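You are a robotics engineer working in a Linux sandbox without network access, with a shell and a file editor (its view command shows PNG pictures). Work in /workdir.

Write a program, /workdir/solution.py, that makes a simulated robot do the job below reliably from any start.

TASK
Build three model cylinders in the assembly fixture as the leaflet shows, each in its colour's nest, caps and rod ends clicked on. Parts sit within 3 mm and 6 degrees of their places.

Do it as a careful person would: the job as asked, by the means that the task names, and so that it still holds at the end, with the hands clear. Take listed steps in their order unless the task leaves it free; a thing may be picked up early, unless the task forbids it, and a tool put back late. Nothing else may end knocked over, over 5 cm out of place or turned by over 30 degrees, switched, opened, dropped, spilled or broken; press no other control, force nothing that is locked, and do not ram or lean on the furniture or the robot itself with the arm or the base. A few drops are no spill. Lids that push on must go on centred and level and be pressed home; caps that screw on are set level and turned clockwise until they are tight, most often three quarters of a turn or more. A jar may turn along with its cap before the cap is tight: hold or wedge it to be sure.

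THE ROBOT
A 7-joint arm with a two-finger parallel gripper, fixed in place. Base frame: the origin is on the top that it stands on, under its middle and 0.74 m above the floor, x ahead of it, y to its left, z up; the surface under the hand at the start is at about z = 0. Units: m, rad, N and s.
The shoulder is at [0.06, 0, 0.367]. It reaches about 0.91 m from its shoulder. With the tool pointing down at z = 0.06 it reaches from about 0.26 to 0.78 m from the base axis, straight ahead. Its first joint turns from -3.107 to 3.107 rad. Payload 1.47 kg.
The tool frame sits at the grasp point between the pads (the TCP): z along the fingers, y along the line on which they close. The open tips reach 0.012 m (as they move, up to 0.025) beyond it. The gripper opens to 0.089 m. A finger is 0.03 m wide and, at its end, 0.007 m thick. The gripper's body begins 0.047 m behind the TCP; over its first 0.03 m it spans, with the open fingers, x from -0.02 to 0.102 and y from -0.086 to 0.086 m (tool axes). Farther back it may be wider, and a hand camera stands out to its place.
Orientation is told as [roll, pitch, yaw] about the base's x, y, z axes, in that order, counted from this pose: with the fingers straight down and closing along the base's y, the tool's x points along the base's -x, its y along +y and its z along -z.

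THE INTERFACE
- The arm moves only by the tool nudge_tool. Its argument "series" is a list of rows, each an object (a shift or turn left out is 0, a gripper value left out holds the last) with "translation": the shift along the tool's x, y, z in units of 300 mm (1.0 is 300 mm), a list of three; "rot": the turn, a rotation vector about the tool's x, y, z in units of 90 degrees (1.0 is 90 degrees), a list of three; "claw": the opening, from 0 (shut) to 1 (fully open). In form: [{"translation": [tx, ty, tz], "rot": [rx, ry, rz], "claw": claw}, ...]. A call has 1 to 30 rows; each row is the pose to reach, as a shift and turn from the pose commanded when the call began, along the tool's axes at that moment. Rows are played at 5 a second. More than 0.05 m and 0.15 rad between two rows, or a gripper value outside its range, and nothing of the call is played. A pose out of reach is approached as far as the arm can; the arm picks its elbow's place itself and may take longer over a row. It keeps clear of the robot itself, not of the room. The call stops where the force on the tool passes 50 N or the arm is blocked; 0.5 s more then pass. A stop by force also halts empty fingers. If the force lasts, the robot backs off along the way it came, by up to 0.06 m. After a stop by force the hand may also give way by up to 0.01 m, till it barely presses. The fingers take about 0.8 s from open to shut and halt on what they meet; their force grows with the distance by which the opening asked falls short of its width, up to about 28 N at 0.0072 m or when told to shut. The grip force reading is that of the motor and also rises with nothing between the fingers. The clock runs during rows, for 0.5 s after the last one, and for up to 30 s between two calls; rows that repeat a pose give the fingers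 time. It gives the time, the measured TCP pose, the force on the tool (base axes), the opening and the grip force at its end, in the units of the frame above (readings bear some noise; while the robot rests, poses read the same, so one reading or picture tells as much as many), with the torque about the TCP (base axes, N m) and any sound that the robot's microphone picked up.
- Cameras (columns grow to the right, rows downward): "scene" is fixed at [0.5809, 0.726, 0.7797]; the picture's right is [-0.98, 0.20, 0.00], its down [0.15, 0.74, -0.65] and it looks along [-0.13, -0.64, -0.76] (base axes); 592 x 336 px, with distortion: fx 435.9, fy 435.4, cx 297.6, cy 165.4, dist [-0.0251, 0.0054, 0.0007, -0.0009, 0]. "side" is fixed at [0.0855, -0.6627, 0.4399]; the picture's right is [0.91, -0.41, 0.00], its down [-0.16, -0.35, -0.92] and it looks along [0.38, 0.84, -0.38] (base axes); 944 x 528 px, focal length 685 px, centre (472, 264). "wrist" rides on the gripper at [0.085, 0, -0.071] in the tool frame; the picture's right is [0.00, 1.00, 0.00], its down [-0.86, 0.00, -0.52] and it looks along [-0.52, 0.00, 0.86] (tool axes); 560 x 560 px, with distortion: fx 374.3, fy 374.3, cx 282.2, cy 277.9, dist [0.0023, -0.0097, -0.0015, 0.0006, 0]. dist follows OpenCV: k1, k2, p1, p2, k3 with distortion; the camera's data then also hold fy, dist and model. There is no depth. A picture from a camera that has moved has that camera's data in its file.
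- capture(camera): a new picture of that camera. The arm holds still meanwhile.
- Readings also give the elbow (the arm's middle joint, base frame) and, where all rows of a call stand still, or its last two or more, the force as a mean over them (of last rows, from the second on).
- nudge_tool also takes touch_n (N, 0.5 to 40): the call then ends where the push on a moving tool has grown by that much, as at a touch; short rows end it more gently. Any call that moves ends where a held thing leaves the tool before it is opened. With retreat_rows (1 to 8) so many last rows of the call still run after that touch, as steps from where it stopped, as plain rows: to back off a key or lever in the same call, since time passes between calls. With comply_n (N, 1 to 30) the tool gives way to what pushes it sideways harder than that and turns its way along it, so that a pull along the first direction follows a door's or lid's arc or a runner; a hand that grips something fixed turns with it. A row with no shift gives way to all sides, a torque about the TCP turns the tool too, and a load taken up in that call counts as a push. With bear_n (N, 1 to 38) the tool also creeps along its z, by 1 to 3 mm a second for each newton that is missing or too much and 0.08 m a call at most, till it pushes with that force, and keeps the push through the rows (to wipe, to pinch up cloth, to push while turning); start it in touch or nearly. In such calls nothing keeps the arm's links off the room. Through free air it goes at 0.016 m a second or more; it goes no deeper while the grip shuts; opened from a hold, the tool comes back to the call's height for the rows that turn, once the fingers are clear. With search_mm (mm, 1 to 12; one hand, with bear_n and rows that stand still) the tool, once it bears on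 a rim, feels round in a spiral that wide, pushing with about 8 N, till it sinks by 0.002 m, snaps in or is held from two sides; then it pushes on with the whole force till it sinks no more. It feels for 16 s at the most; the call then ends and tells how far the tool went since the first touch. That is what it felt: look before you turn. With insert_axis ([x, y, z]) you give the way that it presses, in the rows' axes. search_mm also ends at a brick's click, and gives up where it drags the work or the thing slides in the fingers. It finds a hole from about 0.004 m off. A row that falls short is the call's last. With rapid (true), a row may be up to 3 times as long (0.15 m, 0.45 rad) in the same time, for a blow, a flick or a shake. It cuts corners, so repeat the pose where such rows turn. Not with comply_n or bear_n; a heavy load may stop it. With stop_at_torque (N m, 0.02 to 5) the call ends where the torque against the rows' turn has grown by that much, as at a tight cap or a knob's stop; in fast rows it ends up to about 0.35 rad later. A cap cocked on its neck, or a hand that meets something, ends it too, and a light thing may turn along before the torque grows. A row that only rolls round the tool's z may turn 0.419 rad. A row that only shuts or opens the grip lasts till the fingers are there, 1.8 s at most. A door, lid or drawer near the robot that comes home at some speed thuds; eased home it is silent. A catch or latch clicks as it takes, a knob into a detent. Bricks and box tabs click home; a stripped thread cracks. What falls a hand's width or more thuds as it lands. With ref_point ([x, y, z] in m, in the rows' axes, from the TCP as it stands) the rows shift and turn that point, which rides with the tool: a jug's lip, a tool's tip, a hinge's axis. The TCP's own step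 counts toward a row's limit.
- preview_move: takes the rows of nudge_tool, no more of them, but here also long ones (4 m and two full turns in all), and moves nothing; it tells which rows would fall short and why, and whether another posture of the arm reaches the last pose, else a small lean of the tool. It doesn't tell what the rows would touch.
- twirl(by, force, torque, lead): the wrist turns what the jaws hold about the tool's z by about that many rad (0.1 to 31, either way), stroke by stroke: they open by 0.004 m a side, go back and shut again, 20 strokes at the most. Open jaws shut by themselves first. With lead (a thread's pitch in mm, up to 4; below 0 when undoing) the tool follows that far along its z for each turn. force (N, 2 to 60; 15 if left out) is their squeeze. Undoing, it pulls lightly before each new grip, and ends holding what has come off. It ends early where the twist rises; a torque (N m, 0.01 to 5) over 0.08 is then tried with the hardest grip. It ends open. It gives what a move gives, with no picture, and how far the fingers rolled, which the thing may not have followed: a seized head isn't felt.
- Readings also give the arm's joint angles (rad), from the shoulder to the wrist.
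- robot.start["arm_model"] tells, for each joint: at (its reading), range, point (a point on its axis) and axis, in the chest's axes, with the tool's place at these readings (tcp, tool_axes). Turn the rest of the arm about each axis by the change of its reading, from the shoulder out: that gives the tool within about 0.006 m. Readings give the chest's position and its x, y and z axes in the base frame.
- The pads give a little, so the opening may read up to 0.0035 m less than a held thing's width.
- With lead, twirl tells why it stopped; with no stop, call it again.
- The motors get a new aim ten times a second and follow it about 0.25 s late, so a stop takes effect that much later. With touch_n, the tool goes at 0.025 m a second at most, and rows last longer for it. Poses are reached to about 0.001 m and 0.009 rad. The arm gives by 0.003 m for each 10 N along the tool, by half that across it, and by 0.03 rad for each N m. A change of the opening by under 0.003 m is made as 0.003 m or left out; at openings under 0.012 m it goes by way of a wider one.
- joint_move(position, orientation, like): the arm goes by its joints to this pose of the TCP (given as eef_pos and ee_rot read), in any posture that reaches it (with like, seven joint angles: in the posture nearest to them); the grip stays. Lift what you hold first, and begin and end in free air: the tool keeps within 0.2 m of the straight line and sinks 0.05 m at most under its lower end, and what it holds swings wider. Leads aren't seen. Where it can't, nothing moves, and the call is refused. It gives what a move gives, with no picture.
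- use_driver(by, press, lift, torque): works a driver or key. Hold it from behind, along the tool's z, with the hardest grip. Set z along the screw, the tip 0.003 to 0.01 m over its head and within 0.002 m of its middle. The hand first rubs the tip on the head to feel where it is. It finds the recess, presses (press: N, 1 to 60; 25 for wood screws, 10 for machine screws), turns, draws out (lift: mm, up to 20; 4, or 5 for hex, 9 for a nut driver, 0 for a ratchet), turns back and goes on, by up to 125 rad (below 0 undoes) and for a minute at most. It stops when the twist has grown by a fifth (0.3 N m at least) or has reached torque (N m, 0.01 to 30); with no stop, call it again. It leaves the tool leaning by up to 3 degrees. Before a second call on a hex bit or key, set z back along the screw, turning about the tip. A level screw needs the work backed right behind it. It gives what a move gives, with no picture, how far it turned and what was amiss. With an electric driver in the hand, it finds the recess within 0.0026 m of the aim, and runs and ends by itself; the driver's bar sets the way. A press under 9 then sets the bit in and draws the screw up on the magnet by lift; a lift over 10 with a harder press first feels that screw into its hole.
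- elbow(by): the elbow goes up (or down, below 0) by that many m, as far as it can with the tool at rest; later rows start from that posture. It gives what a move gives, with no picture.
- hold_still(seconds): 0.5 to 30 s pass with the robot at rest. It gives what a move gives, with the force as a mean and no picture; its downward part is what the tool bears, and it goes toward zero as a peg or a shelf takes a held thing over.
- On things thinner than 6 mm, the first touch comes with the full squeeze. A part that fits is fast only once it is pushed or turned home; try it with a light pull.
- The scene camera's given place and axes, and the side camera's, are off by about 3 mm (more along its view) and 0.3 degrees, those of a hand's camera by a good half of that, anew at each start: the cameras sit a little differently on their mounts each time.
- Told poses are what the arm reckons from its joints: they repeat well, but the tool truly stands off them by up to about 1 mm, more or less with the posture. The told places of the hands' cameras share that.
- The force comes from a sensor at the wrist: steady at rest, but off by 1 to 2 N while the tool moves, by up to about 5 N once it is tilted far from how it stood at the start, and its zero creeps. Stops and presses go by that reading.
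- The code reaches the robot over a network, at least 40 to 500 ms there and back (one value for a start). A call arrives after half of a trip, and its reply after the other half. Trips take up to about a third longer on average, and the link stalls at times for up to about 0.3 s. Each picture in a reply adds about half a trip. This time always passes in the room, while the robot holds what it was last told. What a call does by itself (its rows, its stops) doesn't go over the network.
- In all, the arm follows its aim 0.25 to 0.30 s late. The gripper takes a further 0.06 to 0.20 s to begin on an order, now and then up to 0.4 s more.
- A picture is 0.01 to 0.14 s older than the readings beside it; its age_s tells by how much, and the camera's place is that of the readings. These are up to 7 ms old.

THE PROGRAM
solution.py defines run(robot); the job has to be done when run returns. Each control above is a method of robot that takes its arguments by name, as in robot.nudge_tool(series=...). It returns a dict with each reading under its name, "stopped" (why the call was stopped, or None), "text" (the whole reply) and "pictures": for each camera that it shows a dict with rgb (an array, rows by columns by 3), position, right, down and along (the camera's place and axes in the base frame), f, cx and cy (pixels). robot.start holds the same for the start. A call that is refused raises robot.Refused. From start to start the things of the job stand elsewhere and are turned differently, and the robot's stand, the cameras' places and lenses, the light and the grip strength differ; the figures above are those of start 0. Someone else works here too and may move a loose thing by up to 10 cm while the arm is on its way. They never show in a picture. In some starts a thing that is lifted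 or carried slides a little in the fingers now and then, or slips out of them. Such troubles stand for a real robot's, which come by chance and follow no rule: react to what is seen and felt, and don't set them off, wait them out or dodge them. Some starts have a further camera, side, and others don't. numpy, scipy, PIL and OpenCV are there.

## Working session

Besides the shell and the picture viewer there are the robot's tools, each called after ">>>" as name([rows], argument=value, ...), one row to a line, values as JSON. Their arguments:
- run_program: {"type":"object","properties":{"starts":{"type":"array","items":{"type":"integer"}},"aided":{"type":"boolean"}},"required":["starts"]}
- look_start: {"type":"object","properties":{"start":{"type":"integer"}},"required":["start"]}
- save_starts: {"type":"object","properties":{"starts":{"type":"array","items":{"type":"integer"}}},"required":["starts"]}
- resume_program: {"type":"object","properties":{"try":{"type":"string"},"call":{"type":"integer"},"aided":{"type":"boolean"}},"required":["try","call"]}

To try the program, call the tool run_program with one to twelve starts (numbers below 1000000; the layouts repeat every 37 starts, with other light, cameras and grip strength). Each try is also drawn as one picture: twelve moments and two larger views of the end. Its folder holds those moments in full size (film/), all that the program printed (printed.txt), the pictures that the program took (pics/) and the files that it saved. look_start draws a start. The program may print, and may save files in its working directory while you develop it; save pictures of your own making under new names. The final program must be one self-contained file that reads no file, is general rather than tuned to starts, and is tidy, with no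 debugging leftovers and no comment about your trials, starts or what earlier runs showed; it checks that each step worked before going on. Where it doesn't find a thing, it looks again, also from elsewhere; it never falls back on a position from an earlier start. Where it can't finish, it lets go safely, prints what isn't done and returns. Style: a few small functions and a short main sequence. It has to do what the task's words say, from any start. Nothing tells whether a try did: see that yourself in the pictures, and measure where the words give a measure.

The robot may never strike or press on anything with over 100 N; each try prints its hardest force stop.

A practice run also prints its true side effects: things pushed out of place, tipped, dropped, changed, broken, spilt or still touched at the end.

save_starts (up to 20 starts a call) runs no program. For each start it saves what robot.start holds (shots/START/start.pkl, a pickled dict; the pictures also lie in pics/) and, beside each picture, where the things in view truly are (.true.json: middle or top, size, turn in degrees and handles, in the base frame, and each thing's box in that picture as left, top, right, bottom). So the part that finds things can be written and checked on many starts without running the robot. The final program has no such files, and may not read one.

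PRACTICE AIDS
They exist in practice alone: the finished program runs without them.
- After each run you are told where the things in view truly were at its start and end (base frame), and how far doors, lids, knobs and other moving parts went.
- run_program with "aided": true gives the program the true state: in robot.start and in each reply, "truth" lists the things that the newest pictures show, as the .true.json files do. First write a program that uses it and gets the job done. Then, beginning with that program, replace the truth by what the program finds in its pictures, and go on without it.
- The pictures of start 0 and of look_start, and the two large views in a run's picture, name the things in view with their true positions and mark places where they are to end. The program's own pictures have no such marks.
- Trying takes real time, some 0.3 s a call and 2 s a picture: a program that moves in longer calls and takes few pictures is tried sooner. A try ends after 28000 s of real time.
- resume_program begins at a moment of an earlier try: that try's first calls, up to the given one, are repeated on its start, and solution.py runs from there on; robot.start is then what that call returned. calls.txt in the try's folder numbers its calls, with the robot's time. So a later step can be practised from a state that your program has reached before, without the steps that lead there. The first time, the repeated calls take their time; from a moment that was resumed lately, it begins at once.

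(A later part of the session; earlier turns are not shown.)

```bash
cd /workdir; cat src/40_parts.py src/45_fallen.py src/50_bench.py
```

```text
def fit_leaflet(views, fixture):
    """The leaflet's frame: its paper is warmer in colour than the bench all along its border."""
    share = np.linspace(0.05, 0.95, 20)[:, None]
    left, top_left, _, right, top_right, _ = LEAFLET
    border = np.vstack([left + share * (right - left), left + share / 2 * (top_left - left),
                        right + share / 2 * (top_right - right)])
    inward = np.repeat([unit(top_left - left), [1, 0, 0], [-1, 0, 0]], len(share), 0)

    def contrast(place, gap):
        sides = fixture.to_base(Frame(*place).to_base(border + gap * np.array([inward, -inward])))
        total = 0
        for view in views:
            warmth = np.log(view.colours(sides) + 1) @ [1, 0, -1]
            total += np.sum(np.clip(warmth[0] - warmth[1], -0.12, 0.12) * view.sees(sides).all(0))
        return total

    place = np.array([0.0, 0.22, 0.0])
    for share_of_range, gap in ((1.0, 0.01), (0.4, 0.004), (0.15, 0.002)):
        for sweep in ([0, 0.1, 0], [0.2, 0, 0], [0, 0, 0.12]):
            tries = place + np.outer(np.linspace(-1, 1, 41) * share_of_range, sweep)
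            scores = np.array([contrast(p, gap) for p in tries])
            place = tries[scores >= scores.max() - 0.03 * np.ptp(scores)].mean(0)
    return Frame(*fixture.to_base(place)[:2], fixture.yaw + place[2])


# ---------------------------------------------------------------- finding parts

def outline(part, eye):
    """The edges of a part that show from `eye`, and their tangents."""
    axes = along(part.axis)
    eye = (eye - part.at) @ axes
    pieces, distance, side = [], np.hypot(*eye[:2]), np.arctan2(eye[1], eye[0])
    for radius, bottom, top in part.solid:
        pieces += [circle(radius, z, int(24 + 2000 * radius)) for z in {bottom, top}]
        if distance > radius:
            rise = np.arange(bottom + 0.001, top, 0.002 * np.linalg.norm(eye) / distance)[:, None] * UP
            pieces += [(rise + radius * flat(side + sign * np.arccos(radius / distance)), UP + 0 * rise)
                       for sign in (-1, 1)]
    points, tangents = (np.vstack(column) for column in zip(*pieces))
    rays, hidden = eye - points, np.zeros(len(points), bool)
    nearest = -(points * rays)[:, :2].sum(1) / (rays[:, :2] ** 2).sum(1)
    for radius, bottom, top in part.solid:
        first, last = np.sort(([bottom + 1e-5, top - 1e-5] - points[:, 2:]) / rays[:, 2:]).T
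        closest = points + rays * np.clip(nearest, np.maximum(first, 0), last)[:, None]
        hidden |= (top > bottom) & (last > 0) & (np.hypot(*closest.T[:2]) < radius - 5e-5)
    return part.at + points[~hidden] @ axes.T, tangents[~hidden] @ axes.T


def match_outline(view, part, reach):
    """For each point of the outline: how it moves as the part shifts and tips, how far its edge is, and a
    weight. These distances and `reach` count in tolerances: 1.2 pixels, or 0.8 mm if that is more."""
    points, tangents = outline(part, view.eye)
    tolerance = max(1.2, 0.0008 * view.focal[0] / np.linalg.norm(view.eye - part.at))
    found, normal, weight = view.edges(points, tangents, reach * tolerance)
    pixels, normal = view.project(points), normal / tolerance
    moves = list(np.eye(3)) + [np.cross(e, points - part.middle) / part.height for e in along(part.axis).T[:2]]
    slopes = [((view.project(points + 1e-4 * move) - pixels) * normal).sum(1) / 1e-4 for move in moves]
    shown = max(view.sees(points).sum(), 0.7 * len(points))
    return np.transpose(slopes), ((found - pixels) * normal).sum(1), weight / shown


def fit_part(views, part, reaches=(3, 2), loose=False):
    """Shift a part level, or move it freely if `loose`, till its outline fits; also each view's score up to 1."""
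    free = np.r_[1, 1, [loose] * 3]
    for reach in reaches:
        matches = [match_outline(view, part, reach) for view in views]
        slopes, misses, weights = (np.concatenate(column) for column in zip(*matches))
        slopes, move = slopes * free, np.zeros(5)
        for scale in np.maximum(reach / 2.0 ** np.arange(5), 0.8):
            trust = weights / weights.max(initial=1e-9) / (1 + ((misses - slopes @ move) / scale) ** 2)
            move = np.linalg.solve(slopes.T * trust @ slopes + 1e5 * np.eye(5), slopes.T @ (trust * misses))
        tipped = part.placed(part.middle + move[:3], unit(along(part.axis) @ [move[4], -move[3], part.height]))
        part = tipped if loose else part._replace(at=part.at + move[:3])
    return part, np.array([weight @ (abs(miss - slope @ move) < 1) for slope, miss, weight in matches])


def edge_field(image, free):
    """The picture's edges as complex numbers: twice the normal's angle, and a strength up to 1."""
    image = cv2.GaussianBlur(image, (0, 0), 0.8)
    field = ((cv2.Sobel(image, -1, 1, 0) + 1j * cv2.Sobel(image, -1, 0, 1)) ** 2).sum(-1)
    return field * free / (abs(field) + 40 ** 2)


def rims(view):
    """Yield nameless standing parts wherever the picture, redrawn as from straight above, shows a solid's
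    top rim or any turn of a spring."""
    step = view.eye[2] / 330
    middle = view.on_plane(view.centre, 0.0)
    middle = view.eye + (middle - view.eye) * min(1.0, 2 * view.eye[2] / np.linalg.norm(middle - view.eye))
    x, y = np.meshgrid(*[np.arange(-320, 320) * step] * 2)
    pixels = view.project(np.dstack([middle[0] + x, middle[1] + y, 0 * x]))
    field = edge_field(view.sample(pixels), view.sample(pixels, view.free))
    for solid in {kind.solid for kind in KINDS.values()}:
        radius, _, top = solid[0]
        gain = view.eye[2] / (view.eye[2] - top)
        size = int(radius * gain / step) + 3
        u, v = np.meshgrid(*[np.arange(-size, size + 1)] * 2)
        rim = np.exp(-(np.hypot(u, v) - radius * gain / step) ** 2)
        kernel = rim / rim.sum() * np.exp(2j * np.arctan2(v, u))
        score = sum(cv2.filter2D(np.float32(f(field)), -1, f(kernel)) for f in (np.real, np.imag))
        peaks = (score > 0.27) & (score == cv2.dilate(score, np.ones((size, size))))
        for spot in np.c_[middle[0] + x[peaks], middle[1] + y[peaks]]:
            for z in (0.0, top / 2, top) if solid == COIL else (top,):
                yield Part(None, solid, at_height(spot + (view.eye[:2] - spot) * z / view.eye[2], 0.0), UP, 0.0)


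def appearance(view, part):
    """The colour of a standing part's top in parts of the bench's, and the share of plain bench around it."""
    radius, _, top = part.solid[0]
    lean = top / 2 * np.linalg.norm((view.eye - part.at)[:2]) / view.eye[2]
    face = np.vstack([circle(share * radius, top)[0] for share in (0.6, 0.75, 0.9)]) + part.at
    around = np.vstack([circle(radius + lean + gap, top / 2)[0] for gap in (0.003, 0.007, 0.011)]) + part.at
    face, around = (view.colours(p)[view.sees(p)] + 5 for p in (face, around))
    if min(len(face), len(around)) < 20:
        return np.ones(3), 0.0
    shade = np.median(around, 0)
    even, tinted = abs(np.log(around / shade)).max(1) < 0.2, np.ptp(np.log(around / view.bench), axis=1) > 0.13
    return np.median(face, 0) / shade, np.mean(even & ~tinted)


def hue(colour):
    red, green, blue = colour
    return "red" if red > 1.6 * green else "yellow" if red > 1.6 * blue else "blue" if blue > 1.4 * red else "grey"


def identify(views, guess):
    """The part that stands here with this shape, by all the views that show the place; else None."""
    views = [view for view in views if view.shows(guess.points, 0.7)]
    if not views:
        return None
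    part, fits = fit_part(views, guess)
    colours, plain = zip(*(appearance(view, part) for view in views))
    colour, score = np.median(colours, 0), np.mean(fits * plain) * (1 if len(views) > 1 else 0.85)
    for name, kind in KINDS.items():
        if (kind.solid, kind.hue) == (part.solid, hue(colour)) and kind.shade[0] < colour[1] < kind.shade[1]:
            return part._replace(name=name, score=score) if score > 0.25 else None
    return None


# ---------------------------------------------------------------- finding a part that lies anyhow

def drawn(view, part):
    """A part's outline in the picture: pixels, and normals in the form that edge_field gives."""
    points, tangents = outline(part, view.eye)
    pixels = view.project(points)
    return pixels, (unit(view.project(points + 1e-4 * tangents) - pixels) @ [1j, -1]) ** 2


def blurred(view, sigma):
    field = edge_field(view.rgb, view.free)
    return cv2.GaussianBlur(np.float32(np.dstack([field.real, field.imag])), (0, 0), sigma)


def agreement(view, field, guesses, middles):
    """How well the picture's edges run along each guess's outline if it is moved to each of `middles`."""
    centre = view.project(guesses[0].middle)
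    step = 0.0022 * view.focal[0] / ((guesses[0].middle - view.eye) @ view.axes[2])
    kernels = np.zeros((len(guesses), 27, 27), np.complex64)
    for kernel, guess in zip(kernels, guesses):
        pixels, normals = drawn(view, guess)
        column, row = np.clip(np.rint((pixels - centre) / step).astype(int) + 13, 0, 26).T
        np.add.at(kernel, (row, column), normals / len(pixels))
    cells, index = np.unique(np.rint((view.project(middles) - centre) / step) @ [1, 1j], return_inverse=True)
    window = np.dstack(np.meshgrid(*[np.arange(-13, 14)] * 2)).reshape(-1, 2)
    patches = view.sample(np.float32(centre + step * np.c_[cells.real, cells.imag])[:, None] + np.float32(step * window), field)
    return (patches.reshape(len(cells), -1) @ kernels.view(np.float32).reshape(len(guesses), -1).T)[index]


def rough_poses(views, part, spot):
    """Yield the likeliest poses of a part in each square around the spot."""
    fields = [blurred(view, 2.0) for view in views]
    cell = box_points(((-0.026, -0.026, -0.02), (0.026, 0.026, 0.03)), 0.0025)
    for square in at_height(spot, 0.025) + box_points(((-0.081, -0.081, 0), (0.081, 0.081, 0)), 0.055):
        guesses = [part.placed(square, axis) for axis in directions(120)]
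        scores = sum(agreement(view, field, guesses, square + cell) for view, field in zip(views, fields))
        scores *= cell[:, 2:] + [guess.points[:, 2].min() for guess in guesses] > -0.003
        for k in np.argsort(-scores.max(0))[:4]:
            yield guesses[k]._replace(at=guesses[k].at + cell[scores[:, k].argmax()], score=scores[:, k].max())


def body_hue(views, part):
    radius, bottom, top = part.solid[0]
    body = part._replace(solid=[(0.6 * radius, (bottom + top) / 2, (bottom + top) / 2)]).points
    return hue(np.median([view.colours(body) / view.bench for view in views], (0, 1)))


def evidence(views, fields, part):
    """How well the edges bear out a part, up to 1; an outline that explains more of them counts for more."""
    met = []
    for view, field in zip(views, fields):
        pixels, normals = drawn(view, part)
        met.extend((view.sample(pixels, field) @ [1, 1j] * normals.conj()).real[view.sample(pixels, view.free) > 0])
    return np.sum(met) / (len(met) + 25 * len(views))


def locate(views, name, spot):
    """The best match for a part near the spot, whichever way it lies; None if nothing is like it."""
    rough = sorted(rough_poses(views, Part.upright(name, spot), spot), key=lambda guess: -guess.score)
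    found, fields = [], [blurred(view, 0.7) for view in views]
    for guess in [guess for guess in rough if body_hue(views, guess) == KINDS[name].hue][:15]:
        for sign in (1, -1):
            part, _ = fit_part(views, guess.placed(guess.middle, sign * guess.axis), (5, 4, 3, 3, 2, 2), True)
            if part.points[:, 2].min() > -0.003:
                found.append(settled(part._replace(score=evidence(views, fields, part))))
    dbg("located", [(p.middle.round(4).tolist(), round(np.degrees(np.arccos(p.axis[2]))), round(float(p.score), 2)) for p in sorted(found, key=lambda p: -p.score)[:30 if "LOG" not in globals() else 4]])
    return max(found, key=lambda part: part.score, default=None)


def settled(part):
    """A spring has no wrong way up, and what is about upright on the bench stands there."""
    if part.solid == COIL and part.axis[2] < 0:
        part = part.placed(part.middle, -part.axis)
    if part.axis[2] > 0.93 and part.at[2] < 0.003:
        part = part._replace(at=at_height(part.middle, 0.0), axis=UP)
    return part


# ---------------------------------------------------------------- what is known of the bench

class Bench:
    """The fixture, the leaflet, the loose parts and what has been built so far."""

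    def __init__(self, fixture):
        self.fixture, self.leaflet, self.parts = fixture, None, []
        self.nests = [fixture.to_base([x, 0, 0]) for x in NEST_X]
        self.built = [[] for _ in NEST_X]

    def assemblies(self):
        """The points of what stands in each nest."""
        return [np.vstack([part.points for part in parts]) for parts in self.built if parts]

    def things(self, but=None):
        """Points on the fixture and on all parts."""
        return np.vstack([self.fixture.to_base(box_points(((*a[:2], b[2]), b), 0.004)) for a, b in FIXTURE]
                         + [part.points for part in self.parts if part is not but]
                         + self.assemblies())

    def easel(self):
        """Points on the leaflet and on the floor of its easel."""
        left, top, _, right = LEAFLET[:4]
        shares = box_points(((0, 0, 0), (1, 1, 0)), 0.03)
        paper = left + shares[:, :1] * (right - left) + shares[:, 1:2] * (top - left)
        return self.leaflet.to_base(np.vstack([paper, box_points((left, LEAFLET[5]), 0.015)]))

    def obstacles(self, but=None):
        """Points on everything that the hand has to keep off."""
        wall = self.leaflet.to_base(box_points(((-0.7, 0.2, 0), (0.7, 0.2, 0.4)), 0.03))
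        plate = box_points((np.subtract(PLATE[0], 0.008), np.add(PLATE[1], 0.008)), 0.015)
        column = [circle(0.09, z)[0] for z in np.arange(0, 0.4, 0.03)]
        return np.vstack([self.things(but), self.easel(), wall, plate] + column)

    def mask(self, view):
        """Hide all that isn't open bench from a view, and measure the bench's colour in it."""
        fixture = [self.fixture.to_base(box_points(box, 0.02)) for box in FIXTURE]
        for points in fixture + self.assemblies() + [self.easel(), box_points(PLATE, 0.02)]:
            view.hide(points, 2)
        spots = self.fixture.to_base(box_points(WORK_AREA, 0.01))
        if view.sees(spots).sum() > 50:
            view.bench = np.median(view.colours(spots)[view.sees(spots)], 0) + 5

    def mask_known(self, view):
        """Hide the known loose parts from a view, and the edges of those that are built in."""
        for points in [self.easel(), box_points(PLATE, 0.02)] + [p.points for p in self.parts if p.score > 0.4]:
            view.hide(points, 2)
        for part in itertools.chain(*self.built):
            for pixel in drawn(view, part)[0]:
                cv2.circle(view.free, np.rint(pixel).astype(int), 3, 0, -1)

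    def spots(self):
        """Places on the bench that the upright tool reaches with ease."""
        grid = self.fixture.to_base(box_points(((-0.34, -0.2, 0), (0.34, 0.16, 0)), 0.02))
        return [spot for spot in grid if 0.28 < span(spot) < 0.66]

    def has_room(self, at, radius):
        local = self.fixture.from_base(at)
        return (box_distance(local, WORK_AREA) < 0.11
                and min(box_distance(local, box) for box in FIXTURE) > radius - 0.004)

    def note(self, views):
        """Take in the parts that these pictures show and drop those that they show to be gone."""
        for view in views:
            self.mask(view)
        guesses = [identify([view], guess) for view in views for guess in rims(view)
                   if self.has_room(guess.at, guess.solid[0][0])]
        standing, parts = [p for p in self.parts if p.stands], [p for p in self.parts if not p.stands]
        found = [identify(views, guess) for guess in guesses + standing if guess]
        found = sorted(filter(None, found), key=lambda part: -part.score)
        for part in found + [old for old in standing if not is_gone(old, views)]:
            if not any(overlap(part, other) for other in parts):
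                parts.append(part)
        self.parts = parts

    def surest(self, name):
        return max((part for part in self.parts if part.name == name), key=lambda p: p.score, default=None)

    def forget(self, part):
        self.parts = [other for other in self.parts if other is not part]


def overlap(a, b):
    return np.linalg.norm((a.middle - b.middle)[:2]) < a.solid[0][0] + b.solid[0][0] - 0.002


def is_gone(part, views):
    return any(view.shows(part.points) and fit_part([view], part)[1][0] < 0.2 for view in views)
```

```bash
cd /workdir; cat src/60_arm.py src/70_plan.py
```

```text
# ---------------------------------------------------------------- moving

class Pose(namedtuple("Pose", "at heading tilt")):
    """Where the TCP is, which way the camera stands from it and how far the fingers lean that way."""

    @property
    def axes(self):
        return tool_axes(self.heading, self.tilt)

    def backed(self, distance):
        return self._replace(at=self.at - distance * self.axes[:, 2])

    def raised(self, z):
        return self._replace(at=at_height(self.at, z))


class Arm:
    """Moves the tool to poses in the base frame and keeps the elbow upright."""

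    def __init__(self, robot):
        self.robot, self.mount, self.snapped = robot, np.zeros(6), False
        self.at, self.axes = np.zeros(3), np.eye(3)
        self.take(robot.start)

    def take(self, reply, trust=1.0):
        """Note a reply and draw the reckoned command toward the measured pose."""
        self.reply = reply
        self.measured = np.array(reply["eef_pos"])
        axes = Rotation.from_euler("xyz", reply["ee_rot"]).as_matrix() @ tool_axes(np.pi)
        slack = Rotation.from_matrix(self.axes.T @ axes).as_rotvec()
        if reply["stopped"] or np.linalg.norm(self.measured - self.at) > 0.002 or np.linalg.norm(slack) > 0.02:
            trust = 1.0
        self.at = self.at + trust * (self.measured - self.at)
        self.axes = self.axes @ Rotation.from_rotvec(trust * slack).as_matrix()
        self.width = reply["gripper_width"]
        self.snapped |= "snap" in reply["text"]

    @property
    def pose(self):
        heading = np.arctan2(self.axes[0, 1], -self.axes[1, 1])
        return Pose(self.at, heading, np.arctan2(self.axes[2, 0], -self.axes[2, 2]))

    def rows(self, poses):
        return [dict(translation=(self.axes.T @ (p.at - self.at) / 0.3).tolist(),
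                     rot=(Rotation.from_matrix(self.axes.T @ p.axes).as_rotvec() / (np.pi / 2)).tolist())
                for p in poses]

    def reaches(self, *poses):
        return not self.robot.preview_move(series=self.rows(poses)).get("would fall short")

    def move(self, *goals, width=None, step=0.04, **options):
        """Go through the goals; False if the move was stopped or fell short."""
        poses = between(self.pose, *goals, step=step)
        while poses:
            batch, poses = poses[:28], poses[28:]
            rows = self.rows(batch if poses else batch + batch[-1:])
            if width is not None:
                rows[0]["claw"] = min(width / OPEN, 1.0)
            reply = self.robot.nudge_tool(series=rows, **options)
            self.at, self.axes = batch[-1].at, batch[-1].axes
            self.take(reply, 0.4)
            if reply["stopped"] or np.linalg.norm(self.measured - batch[-1].at) > 0.012:
                return False
        return True

    def grip(self, width):
        self.take(self.robot.nudge_tool(series=[dict(claw=min(width / OPEN, 1.0))]), 0.0)

    def bear(self, force, **options):
        self.take(self.robot.nudge_tool(series=[dict(translation=[0, 0, 0])] * 8, bear_n=force, **options))

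    def unwind(self, at):
        """Go to `at` and take the upright posture, with the camera on the outer side."""
        start = self.pose
        self.move(start.raised(at[2]), Pose(at, start.heading + bearing(at) - bearing(start.at), 0.0), width=OPEN)
        self.take(self.robot.joint_move(position=at.tolist(), orientation=[0.0, 0.0, np.pi],
                                        like=[0.0, -0.2, 0.0, 2.1, 0.0, 1.2, 0.0]))

    def raise_elbow(self):
        aside = (np.array(self.reply["elbow"]) - SHOULDER) @ flat(bearing(self.at) + np.pi / 2)
        if abs(aside) > 0.09:
            self.take(self.robot.elbow(by=0.2), 0.4)

    def look(self):
        return View(self.robot.capture(camera="wrist")["pictures"]["wrist"], self.mount, self.width)


def between(*poses, step=0.04, turn_step=0.125):
    """Poses along straight lines; the hand turns the way that keeps its last joint off the limit."""
    path = []
    for a, b in zip(poses, poses[1:]):
        first, last = (bearing(p.at) + wrap(p.heading - bearing(p.at)) for p in (a, b))
        turn = np.hypot(last - first, b.tilt - a.tilt)
        count = 1 + int(max(np.linalg.norm(b.at - a.at) / step, turn / turn_step))
        path += [Pose(a.at + s * (b.at - a.at), first + s * (last - first), a.tilt + s * (b.tilt - a.tilt))
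                 for s in np.arange(1, count + 1) / count]
    return path



# ---------------------------------------------------------------- planning

HOVER = 0.075
CARRY = 0.027
GAP = 0.012
ENOUGH_ROOM = 0.005
TILTS = (0, -0.3, -0.45, -0.6, 0.25, 0.45, 0.65, 0.85)
OFFSETS = (0, -0.005, 0.005, -0.01, 0.01, -0.0115, 0.0115)


def clearance(obstacles, pose, widths, sweep=0.0):
    """The hand's distance from the obstacles at this pose and for `sweep` behind it."""
    near = (obstacles[np.linalg.norm(obstacles - pose.backed(0.14).at, axis=1) < 0.25] - pose.at) @ pose.axes
    boxes = HAND + [box for width in widths for box in finger_boxes(width)]
    lowest = min((pose.at + box_points(box) @ pose.axes.T)[:, 2].min() for box in HAND)
    return min(box_distance(near, (np.subtract(low, sweep * UP), high)).min(initial=lowest) for low, high in boxes)


def wrist_distance(pose):
    plane = bearing(pose.at)
    offset = tool_axes(plane, pose.tilt * np.cos(pose.heading - plane))[:, 0]
    return np.linalg.norm(pose.backed(0.2468).at - 0.076 * offset - SHOULDER)


class Grasp(namedtuple("Grasp", "pose part width")):
    """A pose of the hand, the part that it takes there, told in the tool frame, and the width held."""

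    @classmethod
    def on(cls, part, pose, width):
        return cls(pose, part._replace(at=(part.at - pose.at) @ pose.axes, axis=part.axis @ pose.axes), width)

    @property
    def upright_tilt(self):
        """The tool's tilt at which the part is upright; 0 if it is held by its ends."""
        x, y, z = self.part.axis
        return np.arctan2(x, -z) if abs(y) < 0.7 else 0.0

    def resting(self, spot, heading):
        """The pose that puts the part on the bench, as upright as the hand can; also how far it then drops."""
        pose = Pose(spot, heading, np.clip(self.upright_tilt, -0.6, 1.05))
        part, fingers = ((p @ pose.axes[2]).min() for p in (self.part.points, finger_corners(self.width)))
        at = at_height(spot - pose.axes @ self.part.middle, -min(part, fingers - 0.001))
        return pose._replace(at=at), max(part - fingers, 0.0)


def finger_corners(width):
    return box_points(finger_boxes(width)[0])


def standing_grasps(part, yaw):
    """Yield (cost, pose, width) for the ways to take a part: upright or leaning, mid-pad or near a pad's edge."""
    width, bottom, top = KINDS[part.name].grip
    for heading, tilt, offset in itertools.product(yaw + np.arange(48) * np.pi / 24, TILTS, OFFSETS):
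        turn = abs(wrap(heading - bearing(part.at)))
        low = max(bottom - 0.003, 0.002) if tilt else bottom
        entry = low + abs(np.sin(tilt)) * (HALF_PAD + np.sign(tilt) * offset)
        if turn < (1.3 if tilt else 2.0) and entry < top - 0.0045:
            tips = tool_axes(heading, tilt) @ [offset, 0, tip_length(width)]
            yield (0.0005 * turn + 0.15 * abs(offset) + 0.003 * (abs(tilt) + 1) * (tilt != 0),
                   Pose(at_height(part.at, entry) - tips, heading, tilt), width)


def fallen_grasps(part):
    """The same for a fallen part: by its sides, so that it can be stood up, or else by its ends, to move it."""
    radius, bottom, top = part.solid[0]
    across, bottom, top = KINDS[part.name].grip if part.axis[2] > 0.55 else (2 * radius, bottom, top)
    for heading, tilt in itertools.product(np.arctan2(*part.axis[1::-1]) + np.arange(32) * np.pi / 16, TILTS):
        turn, axes = abs(wrap(heading - bearing(part.at))), tool_axes(heading, tilt)
        askew = abs(part.axis @ axes[:, 1])
        if turn > (1.3 if tilt else 2.7) or 0.3 < askew < 0.97:
            continue
        width, height = (across, (bottom + top) / 2) if askew < 0.5 else (part.height, part.height / 2)
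        for offset, depth in itertools.product(OFFSETS, (0.011, 0.008, 0.006, 0.004, 0.002)):
            pose = Pose(part.at + height * part.axis - axes @ [offset, 0, tip_length(width) - depth], heading, tilt)
            if pose.at[2] + (finger_corners(width) @ axes[2]).min() > 0.001:
                grasp = Grasp.on(part, pose, width)
                rest, drop = grasp.resting(part.at, heading)
                lean = abs(grasp.upright_tilt - rest.tilt)
                yield (0.0003 * turn + 0.1 * abs(offset) + 0.002 * (abs(tilt) + abs(rest.tilt)) + 0.015 * askew
                       + 0.8 * max(0.006 - depth, 0.1 * (0.011 - depth)) + 0.012 * max(lean - 0.4, 0) + 0.3 * drop,
                       pose, width)


def plan_grasp(arm, bench, part):
    """The cheapest grasp with enough room that the arm reaches; None if there is none."""
    obstacles, best, best_worth = bench.obstacles(but=part), None, -1.0
    grasps = standing_grasps(part, bench.fixture.yaw) if part.stands else fallen_grasps(part)
    for cost, pose, width in sorted(grasps, key=lambda grasp: grasp[0]):
        if ENOUGH_ROOM - cost <= best_worth:
            break
        if 0.135 < wrist_distance(pose) < 0.636:
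            room = min(clearance(obstacles, pose, (width + GAP, width), HOVER), ENOUGH_ROOM)
            if room > max(best_worth + cost, 0.0005) and is_reachable(arm, pose):
                best, best_worth = Grasp.on(part, pose, width), room - cost
    dbg("plan", part.name, part.at, part.score, best and (best.pose.at.round(4), round(wrap(best.pose.heading - bearing(part.at)), 2), best.pose.tilt), best_worth, *(("ODD", part.axis, best.part.middle, best.upright_tilt, best.width) if best and not part.stands else ()))
    return best


def is_reachable(arm, pose):
    """Steep poses well away from the robot's body need no preview."""
    if box_distance(at_height(pose.at, 0.08), PLATE) > 0.13 and wrist_distance(pose) < 0.62 and abs(pose.tilt) < 0.5:
        return True
    return arm.reaches(*between(arm.pose, pose.backed(HOVER), step=0.1, turn_step=0.4), pose)


def travel(arm, bench, goal, width=None):
    """Up, across at a height that clears everything, and down to the goal."""
    obstacles = bench.obstacles()
    for z in (0.13, 0.19, 0.26, 0.33):
        across = [pose.raised(max(z, pose.at[2])) for pose in (arm.pose, goal)]
        if all(clearance(obstacles, pose, [width or arm.width]) > 0.01 for pose in between(*across)):
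            break
    arm.move(*across, goal, width=width)
    arm.raise_elbow()


def carry(arm, bench, grasp, goal):
    """Bring a part over the goal, low and round other things, so that it stays upright if it slips out."""
    obstacles, things = bench.obstacles(), bench.things()
    plan = cKDTree(things[:, :2])

    def risk(via):
        legs = [np.linspace(a[:2], b[:2], 30) for a, b in ((arm.at, via), (via, goal.at))]
        return sum(np.linalg.norm(leg[0] - leg[-1]) * (0.1 + np.mean(plan.query(leg)[0] < 0.035)) for leg in legs)

    def height(pose):
        points = pose.at + grasp.part.points @ pose.axes.T
        under = things[np.concatenate(plan.query_ball_point(points[:, :2], 0.014)).astype(int), 2]
        low = pose.at[2] - points[:, 2].min() + max(CARRY, under.max(initial=0) + 0.011)
        return max(low + np.arange(0, 0.08, 0.01),
                   key=lambda z: min(clearance(obstacles, pose.raised(z), [arm.width]), 0.006) - 0.01 * z)

    path = between(arm.pose, goal._replace(at=min([goal.at] + bench.spots(), key=risk)), goal, step=0.02)
    heights = maximum_filter1d([height(pose) for pose in path], 3)
    arm.move(arm.pose.raised(heights[0]), *(pose.raised(z) for pose, z in zip(path, heights)), step=0.025)
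    arm.raise_elbow()
    return holds(arm, grasp)
```

```bash
cd /workdir; cat src/80_look.py src/90_job.py
```

```text
# ---------------------------------------------------------------- looking about

def overview(spot, height=0.34):
    """A pose from which the camera looks down on this spot of the bench."""
    heading, reach = bearing(spot), np.clip(span(spot), 0.15, 0.85)
    tilt = np.interp(reach, [0.15, 0.35, 0.55, 0.85], [-0.3, 0.0, 0.26, 0.7])
    eye = at_height(SHOULDER, height) + flat(heading) * (reach + height * np.tan(0.26 - tilt))
    return Pose(eye - tool_axes(heading, tilt) @ CAMERA, heading, tilt)


def look_from(arm, poses):
    views = []
    for pose in poses:
        arm.move(arm.pose.raised(max(arm.at[2], pose.at[2])), pose, width=OPEN)
        arm.raise_elbow()
        views.append(arm.look())
    return views


def survey(arm, fixture, height=0.34):
    spots = [(-0.11, -0.14), (-0.33, -0.14), (-0.33, 0.12), (-0.11, 0.12),
             (0.11, 0.12), (0.33, 0.12), (0.33, -0.14), (0.11, -0.14)]
    return look_from(arm, [overview(fixture.to_base([x, y, 0]), height) for x, y in spots])


def find_fixture(arm):
    hub = np.array([0.47, 0.0, 0.36])
    arm.unwind(hub)
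    for heading, tilt in ((0, 0.2), (-1.0, -0.1), (1.0, -0.1), (1.0, 0.5), (-1.0, 0.5), (0, 0.7), (0, -0.3)):
        arm.move(Pose(hub, heading, tilt))
        frame = spot_fixture(arm.look())
        if frame:
            return frame
    raise Trouble("the fixture isn't in sight")


def measure_fixture(arm, frame):
    """Look at the labels from several sides: the exact frame, the nests' colours and the camera's mount."""
    middle = frame.to_base([0, -0.03, 0])
    views = look_from(arm, [Pose(at_height(middle, z), bearing(middle) + turn, 0.0)
                            for z, turn in ((0.2, -1.4), (0.2, 0.0), (0.2, 1.4), (0.11, 0.7), (0.11, -0.7))])
    frame, arm.mount, agree = fit_fixture(views, frame, arm.mount, (9, 5, 3, 2))
    dbg("CAL", list(map(float, frame)), arm.mount.round(6).tolist(), agree)
    if agree < 0.7:
        raise Trouble("the fixture's labels can't be made out")
    middles = frame.to_base([np.mean(swatch, 0) for swatch in SWATCHES])
    swatches = np.median([view.colours(middles) for view in views], 0)
    red = np.argmax(swatches[:, 0] / swatches[:, 1])
    black = min({0, 1, 2} - {red}, key=lambda i: swatches[i].sum())
    return frame, ["red" if i == red else "black" if i == black else "silver" for i in range(3)]


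def look_round(arm, bench, spot):
    """Pictures of a spot from three sides, or from higher up where the hand can't get round it."""
    obstacles, views = bench.obstacles(), []
    for turn in np.copysign(1.9, wrap(arm.pose.heading - bearing(arm.at))) * np.array([1, 0, -1]):
        heading, aside = bearing(spot) + turn, spot + 0.04 * turn * flat(bearing(spot) + np.pi / 2)
        poses = [overview(aside, height) for height in (0.26, 0.32, 0.4)]
        if 0.28 < span(spot) < 0.68:
            poses.insert(0, Pose(at_height(spot, 0.12) + 0.03 * flat(heading), heading, 0.0))
        travel(arm, bench, next((p for p in poses if clearance(obstacles, p, [OPEN]) > 0.01), poses[-1]), OPEN)
        views.append(arm.look())
        bench.mask_known(views[-1])
    return views


def search(arm, bench, name, place):
    """Find a part, however it lies: around the place where it last was, then all over the bench."""
    bench.parts = [p for p in bench.parts if p.name != name or np.linalg.norm((p.middle - place)[:2]) > 0.02]
    grid, found = bench.fixture.to_base(box_points(((-0.32, -0.17, 0), (0.32, 0.15, 0)), 0.17)), []
    for spot in [at_height(place, 0)] + sorted(grid, key=lambda spot: np.linalg.norm(spot - place)):
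        dbg("SEARCH", name, spot)
        found += filter(None, [locate(look_round(arm, bench, spot), name, spot)])
        if found and found[-1].score > 0.4:
            break
    part = max(found, key=lambda part: part.score, default=None)
    if not part or part.score < 0.25:
        raise Trouble(f"no {name} is to be found")
    bench.parts = [other for other in bench.parts if not overlap(part, other)] + [part]
    return part


def look_closely(arm, bench, part, grasp):
    """Look at the part from two sides, ending over it; the part as now seen, or None if it has gone."""
    hover, obstacles = grasp.pose.backed(HOVER), bench.obstacles()
    inward = -np.copysign(1.0, wrap(hover.heading - bearing(hover.at)))
    sides = [hover._replace(heading=hover.heading + inward)] if not hover.tilt else []
    first = next((p for p in sides if clearance(obstacles, p, [OPEN]) > 0.01), hover.backed(0.05))
    travel(arm, bench, first, width=grasp.width + GAP)
    views = [arm.look()]
    arm.move(hover)
    views.append(arm.look())
    bench.forget(part)
    if not part.stands:
        seen, (fit,) = fit_part(views[1:], part, (6, 4, 3, 2))
        dbg("refit", seen.at - part.at, fit)
        return seen if fit > 0.3 else None
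    bench.parts.append(part._replace(score=0.0))
    bench.note(views)
    near = [p for p in bench.parts if p.name == part.name and np.linalg.norm(p.at - part.at) < 0.02]
    return next((p for p in near if p.score and not is_gone(p, views[1:])), None)


# ---------------------------------------------------------------- handling parts

def holds(arm, grasp):
    return -0.005 < arm.width - grasp.width < 0.005


def pick(arm, bench, part):
    """Take a part and lift it a little; the grasp, or None if that failed."""
    grasp = plan_grasp(arm, bench, part)
    part = grasp and look_closely(arm, bench, part, grasp)
    grasp = part and plan_grasp(arm, bench, part)
    if not grasp:
        return None
    bench.forget(part)
    pose = grasp.pose
    if abs(wrap(pose.heading - arm.pose.heading)) > 0.3 or abs(pose.tilt - arm.pose.tilt) > 0.1:
        travel(arm, bench, pose.backed(HOVER), grasp.width + GAP)
    if arm.move(pose.backed(0.06), pose, step=0.005, touch_n=6):
        grasp = Grasp.on(part, pose._replace(at=arm.at), grasp.width)
        arm.grip(0.0)
        if holds(arm, grasp) and arm.move(pose.raised(pose.at[2] + CARRY), step=0.015) and holds(arm, grasp):
            return grasp
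    let_go(arm, grasp.width)
    return None


def let_go(arm, width):
    arm.grip(max(width + GAP, arm.width + GAP / 2))
    clear = arm.pose.backed(np.clip(0.115 - arm.at[2], 0, 0.06))
    arm.move(clear, clear.raised(max(clear.at[2], 0.115)), step=0.02)


def set_down(arm, bench, grasp):
    """Stand the held part on the nearest free spot at which it can be taken straight from above."""
    obstacles = bench.obstacles()
    turn = np.clip(wrap(arm.pose.heading - bearing(arm.at)), -2, 2) * (abs(grasp.upright_tilt) < 0.2)
    low = obstacles[obstacles[:, 2] < 0.11]
    for spot in sorted(bench.spots(), key=lambda spot: np.linalg.norm(spot - arm.at)):
        if np.linalg.norm((low - spot)[:, :2], axis=1).min() > 0.04:
            pose, _ = grasp.resting(spot, bearing(spot) + turn)
            if clearance(obstacles, pose, [grasp.width + GAP], HOVER) > ENOUGH_ROOM and is_reachable(arm, pose):
                break
    else:
        raise Trouble(f"there is no room to set the {grasp.part.name} down")
    dbg("rest", spot, pose.at, pose.tilt)
    if not carry(arm, bench, grasp, pose):
        return arm.at
    arm.move(pose.raised(pose.at[2] - 0.001), step=0.003, touch_n=4)
    let_go(arm, grasp.width)
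    return spot


# ---------------------------------------------------------------- building

def fitting_heading(bench):
    """The hand's heading at the nests: its fingers close along their row."""
    across = bench.fixture.yaw + np.array([0.5, -0.5]) * np.pi
    return across[np.argmin(abs(wrap(across - bearing(bench.nests[1]))))]


def insert(arm, bench, grasp, goal, stack):
    """Lower the held part into its place and release it; it stays in the fingers if it doesn't go in."""
    entry = max([TOP] + [part.at[2] + part.height for part in stack])
    rest = goal.at[2] + (0.015 if goal.name == "spring" else 0.0)
    pose = Pose(at_height(goal.at, rest), fitting_heading(bench), 0.0)
    pose = pose._replace(at=pose.at - pose.axes @ (grasp.part.at * [1, 0, 1]))
    if not carry(arm, bench, grasp, pose):
        return
    for force in (5, 9):
        if holds(arm, grasp) and arm.measured[2] > pose.at[2] + 0.003:
            arm.move(pose.raised(arm.at[2]), pose.raised(pose.at[2] - 0.0005), step=0.003, touch_n=force)
            dbg("lowered", goal.name, arm.measured[2] - pose.at[2], (arm.measured - pose.at)[:2] * 1000)
    if arm.measured[2] - pose.at[2] < min(0.012, 0.6 * (entry - rest)):
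        let_go(arm, grasp.width)


def bring(arm, bench, part, goal, stack):
    """Put a part in if it can be taken upright, else stand it where it can; the place where it was left."""
    grasp = pick(arm, bench, part)
    if not grasp:
        return part.middle
    if part.stands and not grasp.pose.tilt:
        insert(arm, bench, grasp, goal, stack)
    return set_down(arm, bench, grasp) if holds(arm, grasp) else arm.at


def is_seated(arm, bench, goal):
    """Whether a look at the nest shows the part in its place; a piston counts by its rod."""
    rod = "piston" in goal.name
    shape = goal._replace(solid=[(goal.solid[1][0], 0.024, goal.height)]) if rod else goal
    above = at_height(goal.at, 0.11)
    for turn in (0.0, 0.7):
        if turn or np.linalg.norm(arm.at - above) > 0.015:
            arm.move(arm.pose.raised(0.11), Pose(above, fitting_heading(bench) + turn, 0.0), width=0.05)
        view = arm.look()
        seen, (fit,) = fit_part([view], shape, (4, 3, 2))
        dbg("seated", goal.name, (seen.at - goal.at) @ view.tool * 1000, fit, arm.snapped)
        if fit > (0.33 if rod else 0.56) and np.linalg.norm(seen.at - goal.at) < 0.003:
            return True
    return False


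def click_on(arm, bench, goal):
    """Press a part home with the finger tips, which on a cap stand on both sides of the rod."""
    width = 0.022 * (goal.name == "cap")
    touch = Pose(goal.at + (goal.height + tip_length(width)) * UP, fitting_heading(bench), 0.0)
    for force in (26, 36):
        arm.move(arm.pose.raised(max(arm.at[2], 0.11)), touch.raised(0.11), width=width)
        arm.move(touch.backed(0.004), step=0.01)
        arm.bear(force, comply_n=2)
        arm.move(arm.pose.backed(0.05), step=0.02)
        if arm.snapped:
            return True
    return False


def build_in(arm, bench, index, name):
    """Get one part into its place, looking for it anew whenever it was moved, dropped or set down."""
    goal = Part.upright(name, at_height(bench.nests[index], KINDS[name].seat))
    part = bench.surest(name) or search(arm, bench, name, goal.at)
    for _ in range(12):
        arm.snapped = False
        place = bring(arm, bench, part, goal, bench.built[index])
        at_nest = np.linalg.norm((place - goal.at)[:2]) < 0.03
        part = goal if at_nest and is_seated(arm, bench, goal) else search(arm, bench, name, place)
        if np.linalg.norm(part.middle - goal.middle) < 0.003 and part.axis[2] > 0.95:
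            if name not in ("cap", "rod end") or click_on(arm, bench, goal):
                bench.forget(part)
                bench.built[index].append(goal)
                return
    raise Trouble(f"the {name} doesn't go in")


def leaflet_steps(colours):
    """(nest, part) in the leaflet's order."""
    stacks = [(f"{colour} housing", "small piston" if colour == "black" else "large piston",
               "spring", "cap", "rod end") for colour in colours]
    return [(index, stack[step]) for step in range(5) for index, stack in enumerate(stacks)]


def run(robot):
    arm = Arm(robot)
    fixture, colours = measure_fixture(arm, find_fixture(arm))
    bench, views = Bench(fixture), survey(arm, fixture)
    bench.leaflet = fit_leaflet(views, fixture)
    bench.note(views)
    try:
        for index, name in leaflet_steps(colours):
            build_in(arm, bench, index, name)
    except Trouble as trouble:
        print("Not done:", trouble)
    arm.move(arm.pose.raised(0.25))
```

```bash
cd /workdir; cat dev.py inject.py off.py replay.py resume.py; ls runs; cat ev.py el.py ts.sh ds.py
```

```text
import json
_run = run
RNG = np.random.default_rng(1)
def DROP(): return 0
class _Log:
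    def __init__(s, robot):
        s._r = robot; s.start = robot.start; s.Refused = robot.Refused; s.f = open('log.txt', 'w'); s.n = 0; s.k = 0; s.width = 0
    def __getattr__(s, name):
        fn = getattr(s._r, name)
        def call(**kw):
            import sys
            if name == 'nudge_tool' and sys._getframe(2).f_code.co_name == 'carry' and sys._getframe(3).f_code.co_name == 'insert':
                d = DROP()
                if d:
                    rows = kw['series']; T = np.array([x['translation'] for x in rows]) * 0.3
                    far = np.nonzero(np.linalg.norm((T - T[-1])[:, :2], axis=1) > d)[0]; k = min(far[-1] + 1 if len(far) else 0, len(rows) - 1)
                    rows = [dict(x) for x in rows[:k + 2]]; rows[k]['claw'] = min(1, (s.width + 0.008) / 0.0888)
                    fn(series=rows); s.n += 1; s.f.write(f"{s.n} INJECT d={d:.3f}\n## INJECT {d:.3f}\n")
                    kw = dict(series=[dict(claw=0.0)]); r = dict(fn(**kw)); r['stopped'] = 'injected'
                else: r = fn(**kw)
            else: r = fn(**kw)
            s.n += 1; s.width = r.get('gripper_width', s.width)
            if name == 'capture' and 'truth' in r: s.f.write('#T ' + json.dumps([(t['name'], t['centre'], t['tilt']) for t in r['truth']]) + '\n')
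            who = '<'.join(f.f_code.co_name for f in (sys._getframe(1), sys._getframe(2), sys._getframe(3)))
            o = {k: v for k, v in kw.items() if k != 'series'}
            if 'eef_pos' in r:
                extra = [l[:110] for l in r['text'].split('\n') if l.split(':')[0] not in ('clock','eef_pos','ee_rot','ft_force','ft_torque','gripper_width','grasp_force','joint angles','elbow',"joints allow a turn about the tool's z of",'chest position','chest axes','mean force','stops so far')]
                s.f.write(f"{s.n} t{r['clock']} {name[:5]} {who} {o or ''} p{r['eef_pos']} r{r['ee_rot']} F{r['ft_force']} w{r['gripper_width']} g{r['grasp_force']} q{r['joint angles']} e{r['elbow']} {extra or ''}\n")
            else:
                if name == 'capture': s.k += 1
                s.f.write(f"{s.n} {name} #{s.k} {who} {o or ''} {r['text'][:150]}\n")
            s.f.flush(); s.last = r
            return r
        return call
def run(robot):
    global LOG
    LOG = _Log(robot)
    _run(LOG)
def dbg(*a):
    if 'LOG' in globals(): LOG.f.write('## ' + ' '.join(str(np.round(x, 4).tolist()) if isinstance(x, (np.ndarray, float, np.floating)) else str(x) for x in a) + '\n')

_build_in = build_in
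_armed = [0]
def build_in(arm, bench, index, name):
    _armed[0] = 1
    dbg("STEP", index, name)
    if 'seed' not in globals(): globals()['seed'] = 1; globals()['RNG'] = np.random.default_rng(int(abs(bench.fixture.x) * 1e6))
    return _build_in(arm, bench, index, name)
def DROP():
    if _armed[0]:
        _armed[0] -= 1
        return RNG.uniform(0.008, 0.06)
    return 0
"""offline helpers: exec the program's source, load the views of a run"""
import glob,re,json,numpy as np,cv2
from cam import load
from tr import things
from mont import mont
exec(''.join(open(f).read() for f in sorted(glob.glob('/workdir/src/[0-9]*.py'))))
def dbg(*a): pass
def cal(r):
    for f in ('log.txt','printed.txt'):
        try: t=open(r+'/'+f).read()
        except FileNotFoundError: continue
        m=re.search(r'CAL (\[.*?\]) (\[.*?\])',t)
        if m: return Frame(*json.loads(m[1])),np.array(json.loads(m[2]))
def survey(r,n=8):
    fr,mount=cal(r)
    return fr,[View(load(f),mount,OPEN) for f in sorted(glob.glob(r+'/pics/*wrist.png'))[-n:]]
RUNS=sorted(glob.glob('runs/009*')+glob.glob('runs/010*'),key=lambda r:int(r.split('start')[1]))
def num(r): return int(r.split('start')[1])%37
def bgr(v): return np.clip(v.rgb,0,255).astype(np.uint8)[:,:,::-1].copy()
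def dots(im,v,P,col=(0,255,0),r=0):
    for u in v.project(np.asarray(P)): cv2.circle(im,tuple(np.round(u).astype(int).tolist()),r,col,-1)
def calls(r):
    """{call number: (who, view)} for captures of a dev run, with the gripper width then"""
    fr,mount=cal(r); w=OPEN; out={}
    for l in open(r+'/log.txt'):
        m=re.search(r' w([0-9.]+) g',l)
        if m: w=float(m[1])
        m=re.match(r'(\d+) capture #\d+ (\S+)',l)
        if m: out[int(m[1])]=(m[2],w)
    return out
def view(r,n):
    C=calls(r); F=sorted(glob.glob(r+"/pics/*wrist.png"),key=lambda f:int(f.split("/")[-1].split("_")[0]))[-len(C):]
    return View(load(F[list(C).index(n)]),cal(r)[1],C[n][1])
def zoom(v,at,part=None,half=0.04,size=360,txt='',mask=True):
    c=np.array(at); u=v.project(c); h=half*374/np.linalg.norm(v.eye-c); k=size/2/h
    im=bgr(v)
    if mask: im[v.free==0]=im[v.free==0]//2+np.array([0,0,50],np.uint8)
    im=cv2.warpAffine(im,np.array([[1/k,0,u[0]-h],[0,1/k,u[1]-h]]),(size,size),flags=cv2.INTER_CUBIC|cv2.WARP_INVERSE_MAP)
    if part:
        P,T=outline(part,v.eye); f,n,w=v.edges(P,T,2.5); px=v.project(P); ms=abs(((f-px)*n).sum(1))
        for p,m_,w_ in zip((px-u+h)*k,ms,w): cv2.circle(im,tuple(np.round(p).astype(int).tolist()),1,(0,255,0) if m_<1.2 and w_>0.5 else (0,255,255) if m_<1.2 and w_>0.1 else (0,0,255),-1)
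    cv2.putText(im,txt,(2,14),0,0.5,(255,255,0)); return im
def sheet(ims,n=5,f='pics/l.png'):
    ims=list(ims)
    while len(ims)%n: ims.append(0*ims[0])
    cv2.imwrite(f,np.vstack([np.hstack(ims[i:i+n]) for i in range(0,len(ims),n)]))
"""replay a dev run's log into the current source (as long as it makes the same calls)"""
from off import *
import off,sys
class Stop(Exception): pass
class Replay:
    class Refused(Exception): pass
    def __init__(s,r,upto):
        s.L=[l for l in open(r+'/log.txt') if re.match(r'\d+ ',l) and 'INJECT' not in l]; s.i=0; s.upto=upto; s.n=0
        k=sum(' capture ' in l[:16] for l in s.L)
        s.F=sorted(glob.glob(r+"/pics/*wrist.png"),key=lambda f:int(f.split("/")[-1].split("_")[0]))[-k:]
        s.start=s.parse(s.L[0])
    def parse(s,l):
        g=lambda k:json.loads(re.search(' '+k+r'(\[[^\]]*\])',l)[1])
        return dict(eef_pos=g('p'),ee_rot=g('r'),elbow=g('e'),gripper_width=float(re.search(r' w([0-9.]+) g',l)[1]),grasp_force=float(re.search(r' g(-?[0-9.]+) q',l)[1]),text=l,stopped='x' if 'stopped in' in l or 'INJ' in s.prev(l) else None)
    def prev(s,l): return 'INJ' if ' w0.0 ' in l and 'carry<insert' in l else ''
    def __getattr__(s,name):
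        def call(**kw):
            l=s.L[s.i]; s.i+=1; s.n=int(l.split()[0])
            if s.n>s.upto: raise Stop
            if name[:5] not in l[:40]: print('DIVERGED at',s.n,name,l[:80]); raise Stop
            if name=='capture': return dict(pictures=dict(wrist=load(s.F.pop(0))))
            if name=='preview_move': return {} if 'every row is in reach' in l else {'would fall short':1}
            return s.parse(l)
        return call
def replay(r,upto):
    R=Replay('runs/'+r,upto); got={}
    B0=off.Bench.__init__
    def init(s,f): B0(s,f); got['bench']=s
    off.Bench.__init__=init
    try: off.run(R)
    except Stop: pass
    return got['bench']
if __name__=='__main__':
    B=replay(sys.argv[1],int(sys.argv[2]))
    for p in B.parts: print(p.name,p.at.round(3),p.axis.round(2),round(float(p.score),2))
"""python3 resume.py RUN CALL 'python body' : dev build whose run() restores bench state of RUN at CALL"""
import sys,re,json,subprocess
r,n,body=sys.argv[1],int(sys.argv[2]),sys.argv[3]
subprocess.run(['./build.sh','dev'])
from off import *
R='runs/'+r; fr,mount=cal(R); C=calls(R); ks=[k for k in C if 'survey<run' in C[k][0] or 'survey' in C[k][0]][:8]
V=[view(R,k) for k in ks]; B=Bench(fr); B.leaflet=fit_leaflet(V,fr); B.note(V)
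open('solution.py','a').write(f'''
def _run(robot):
    arm=Arm(robot); arm.mount=np.array({mount.tolist()}); bench=Bench(Frame(*{list(map(float,fr))})); bench.leaflet=Frame(*{list(map(float,B.leaflet))})
    dbg("CAL", {list(map(float,fr))}, {mount.tolist()}, 1)
    colours=["red","black","silver"]
    bench.parts=[Part.upright(n,a)._replace(score=s) for n,a,s in {[(p.name,p.at.tolist(),float(p.score)) for p in B.parts]}]
    def done(k):
        for i,nm in leaflet_steps(colours)[:k]: bench.built[i].append(Part.upright(nm,at_height(bench.nests[i],KINDS[nm].seat)))
        gone=[nm for _,nm in leaflet_steps(colours)[:k]]
        bench.parts=[p for p in bench.parts if gone.count(p.name)<[nm for _,nm in leaflet_steps(colours)].count(p.name)]
'''+''.join('    '+l+'\n' for l in body.split('\n')))
002_start10
003_start0
004_start0
005_start0
006_start0
007_start0
008_start11
008_start18
008_start2
008_start3
008_start8
008_start9
009_start11
009_start3
009_start8
010_start0
010_start10
010_start12
010_start17
010_start18
010_start19
010_start2
010_start4
010_start7
011_start18
012_start0
013_start0
014_start0
014_start10
014_start18
015_start1
015_start2
015_start3
015_start7
016_start2
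017_start2
018_start2
019_start1
019_start10
019_start3
019_start7
020_start10
021_start3
022_start1
023_start3
023_start4
023_start5
023_start6
023_start8
023_start9
024_start2
024_start5
025_start2
025_start5
"""events of a run, compactly"""
import sys,re,json,numpy as np
NM={'spring':'short spring','cap':'blue cap'}
r='runs/'+sys.argv[1]; lo=int(sys.argv[2]) if len(sys.argv)>2 else 0; hi=int(sys.argv[3]) if len(sys.argv)>3 else 1e9
n=0;T=[];name=''
for l in open(r+'/log.txt'):
    m=re.match(r'(\d+) ',l)
    if m: n=int(m[1])
    if l.startswith('#T'): T=json.loads(l[3:])
    if l.startswith('## SEARCH'): name=re.match(r'## SEARCH ([a-z ]+) \[',l)[1]; spot=np.array(json.loads(l[l.index('['):]))
    if not lo<=n<=hi: continue
    if m:
        for k in ('heard: thud','blocked','passed 50','force on the tool passed','fall short'):
            if k in l and 'preview' not in l: print(n,'!!',k)
    elif l.startswith('## STEP'): print(n,l[3:].strip())
    elif l.startswith('## located'):
        c=eval(l[11:]); tr=sorted([(t[1],t[2]) for t in T if t[0]==NM.get(name,name)],key=lambda t:np.linalg.norm(np.array(t[0])-(c[0][0] if c else spot)))[:1]
        d=[x for x in c[1:] if np.linalg.norm(np.subtract(x[0],c[0][0]))>0.003 or abs(x[1]-c[0][1])>30][:1]
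        print('  ',n,'found',str(c[:1]).replace(' ',''),'true',str(tr).replace(' ',''),'next',[x[1:] for x in d])
    elif l.startswith('## plan') and ('ODD' in l or 'None' in l):
        print('  ',n,re.sub(r'np.float64|array| ','',l[l.index(']')+8:].strip())[:150])
    elif l.startswith('## rest'): print('  ',n,'rest tilt',l.split()[-1])
    elif l.startswith('## refit') and float(l.split()[-1])<0.5: print('  ',n,l[3:].strip())
    elif l.startswith('## seated'): print('  ',n,'seated',l.split()[-2],end='\n')
import sys,re,json,glob,numpy as np,collections
def rows(r):
    for l in open(r+'/log.txt'):
        m=re.match(r'(\d+) t\S+ (\w+) (\S+) .*? ?p(\[.*?\]) r(\[.*?\]) F.* q(\[.*?\]) e(\[.*?\])',l)
        if m: yield int(m[1]),m[2],m[3],*(np.array(json.loads(m[k])) for k in (4,5,6,7))
if __name__=='__main__':
  for r in sorted(sum([glob.glob('runs/'+a+'*') for a in sys.argv[1:]],[])):
    R=list(rows(r))[4:]
    b=[np.arctan2(x[3][1],x[3][0]-.06) for x in R]
    back=[(x[6][0]-.06)*np.cos(a)+x[6][1]*np.sin(a) for x,a in zip(R,b)]; side=[-(x[6][0]-.06)*np.sin(a)+x[6][1]*np.cos(a) for x,a in zip(R,b)]
    i,j,k=np.argmin(back),np.argmax(np.abs(side)),np.argmin([x[6][1] for x in R])
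    print(r[5:],'back %.3f @%d %s | side %.3f @%d %s | miny %.3f @%d minx %.3f'%(back[i],R[i][0],R[i][2][5:],side[j],R[j][0],R[j][2][5:],R[k][6][1],R[k][0],min(x[6][0] for x in R)), 'elbows',sum(x[1]=='elbow' for x in R))
export OMP_NUM_THREADS=1; python3 t23.py 0 $@ > /tmp/a0.txt & python3 t23.py 1 $@ > /tmp/a1.txt; wait; cat /tmp/a0.txt /tmp/a1.txt | sort -n
"""labelled search cases from aided runs"""
from t18 import *
NM={'spring':'short spring','cap':'blue cap'}; BK={v:k for k,v in NM.items()}
def search_cases(r):
    L=open('runs/'+r+'/log.txt').read().split('\n'); out=[]; built=[]; cur=None; T={}
    for i,l in enumerate(L):
        m=re.match(r'## STEP (\d) (.*)',l)
        if m:
            if cur: built.append(cur)
            cur=(int(m[1]),m[2])
        m=re.match(r'## SEARCH ([a-z ]+) (\[.*\])',l)
        if m:
            ns=[];T=[]
            for x in L[i+1:]:
                if x.startswith('## located'): break
                if re.match(r'\d+ capture',x): ns.append(int(x.split()[0]))
                if x.startswith('#T'): T=json.loads(x[3:])+T
            U=[]
            for t in T:
                if not any(t[0]==u[0] and np.linalg.norm(np.subtract(t[1],u[1]))<0.008 for u in U): U.append(t)
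            if len(ns)==3: out.append(dict(run=r,name=m[1],spot=np.array(json.loads(m[2])),ns=ns,T=U,built=list(built)))
    return out
def prepare(c):
    r='runs/'+c['run']; B=bench_of(r); start=[p for p in B.parts]
    B.built=[[Part.upright(nm,at_height(B.nests[i],KINDS[nm].seat)) for j,nm in c['built'] if j==i] for i in range(3)]
    here=lambda p:any(BK.get(t[0],t[0])==p.name and np.linalg.norm(p.middle-t[1])<0.006 for t in c['T'])
    B.parts=[p for p in start if here(p)]
    known=B.parts+sum(B.built,[])
    tr=[(np.array(t[1]),t[2]) for t in c['T'] if BK.get(t[0],t[0])==c['name'] and not any(p.name==c['name'] and np.linalg.norm(p.middle-t[1])<0.004 and t[2]<15 for p in known)]
    tr=[t for t in tr if abs(t[0]-c['spot'])[:2].max()<0.105]
    V=[view(r,n) for n in c['ns']]
    for v in V: B.mask_known(v)
    return V,tr,B
def dataset():
    C=[]
    for r,hi in (('025_start2',400),('025_start5',330)):
        C+=[c for c in search_cases(r) if c['ns'][0]<hi]
    for r in sorted(glob.glob('runs/02[6-9]*')+glob.glob('runs/03*')):
        if '#T' in open(r+'/log.txt').read(): C+=search_cases(r[5:])
    return C
```

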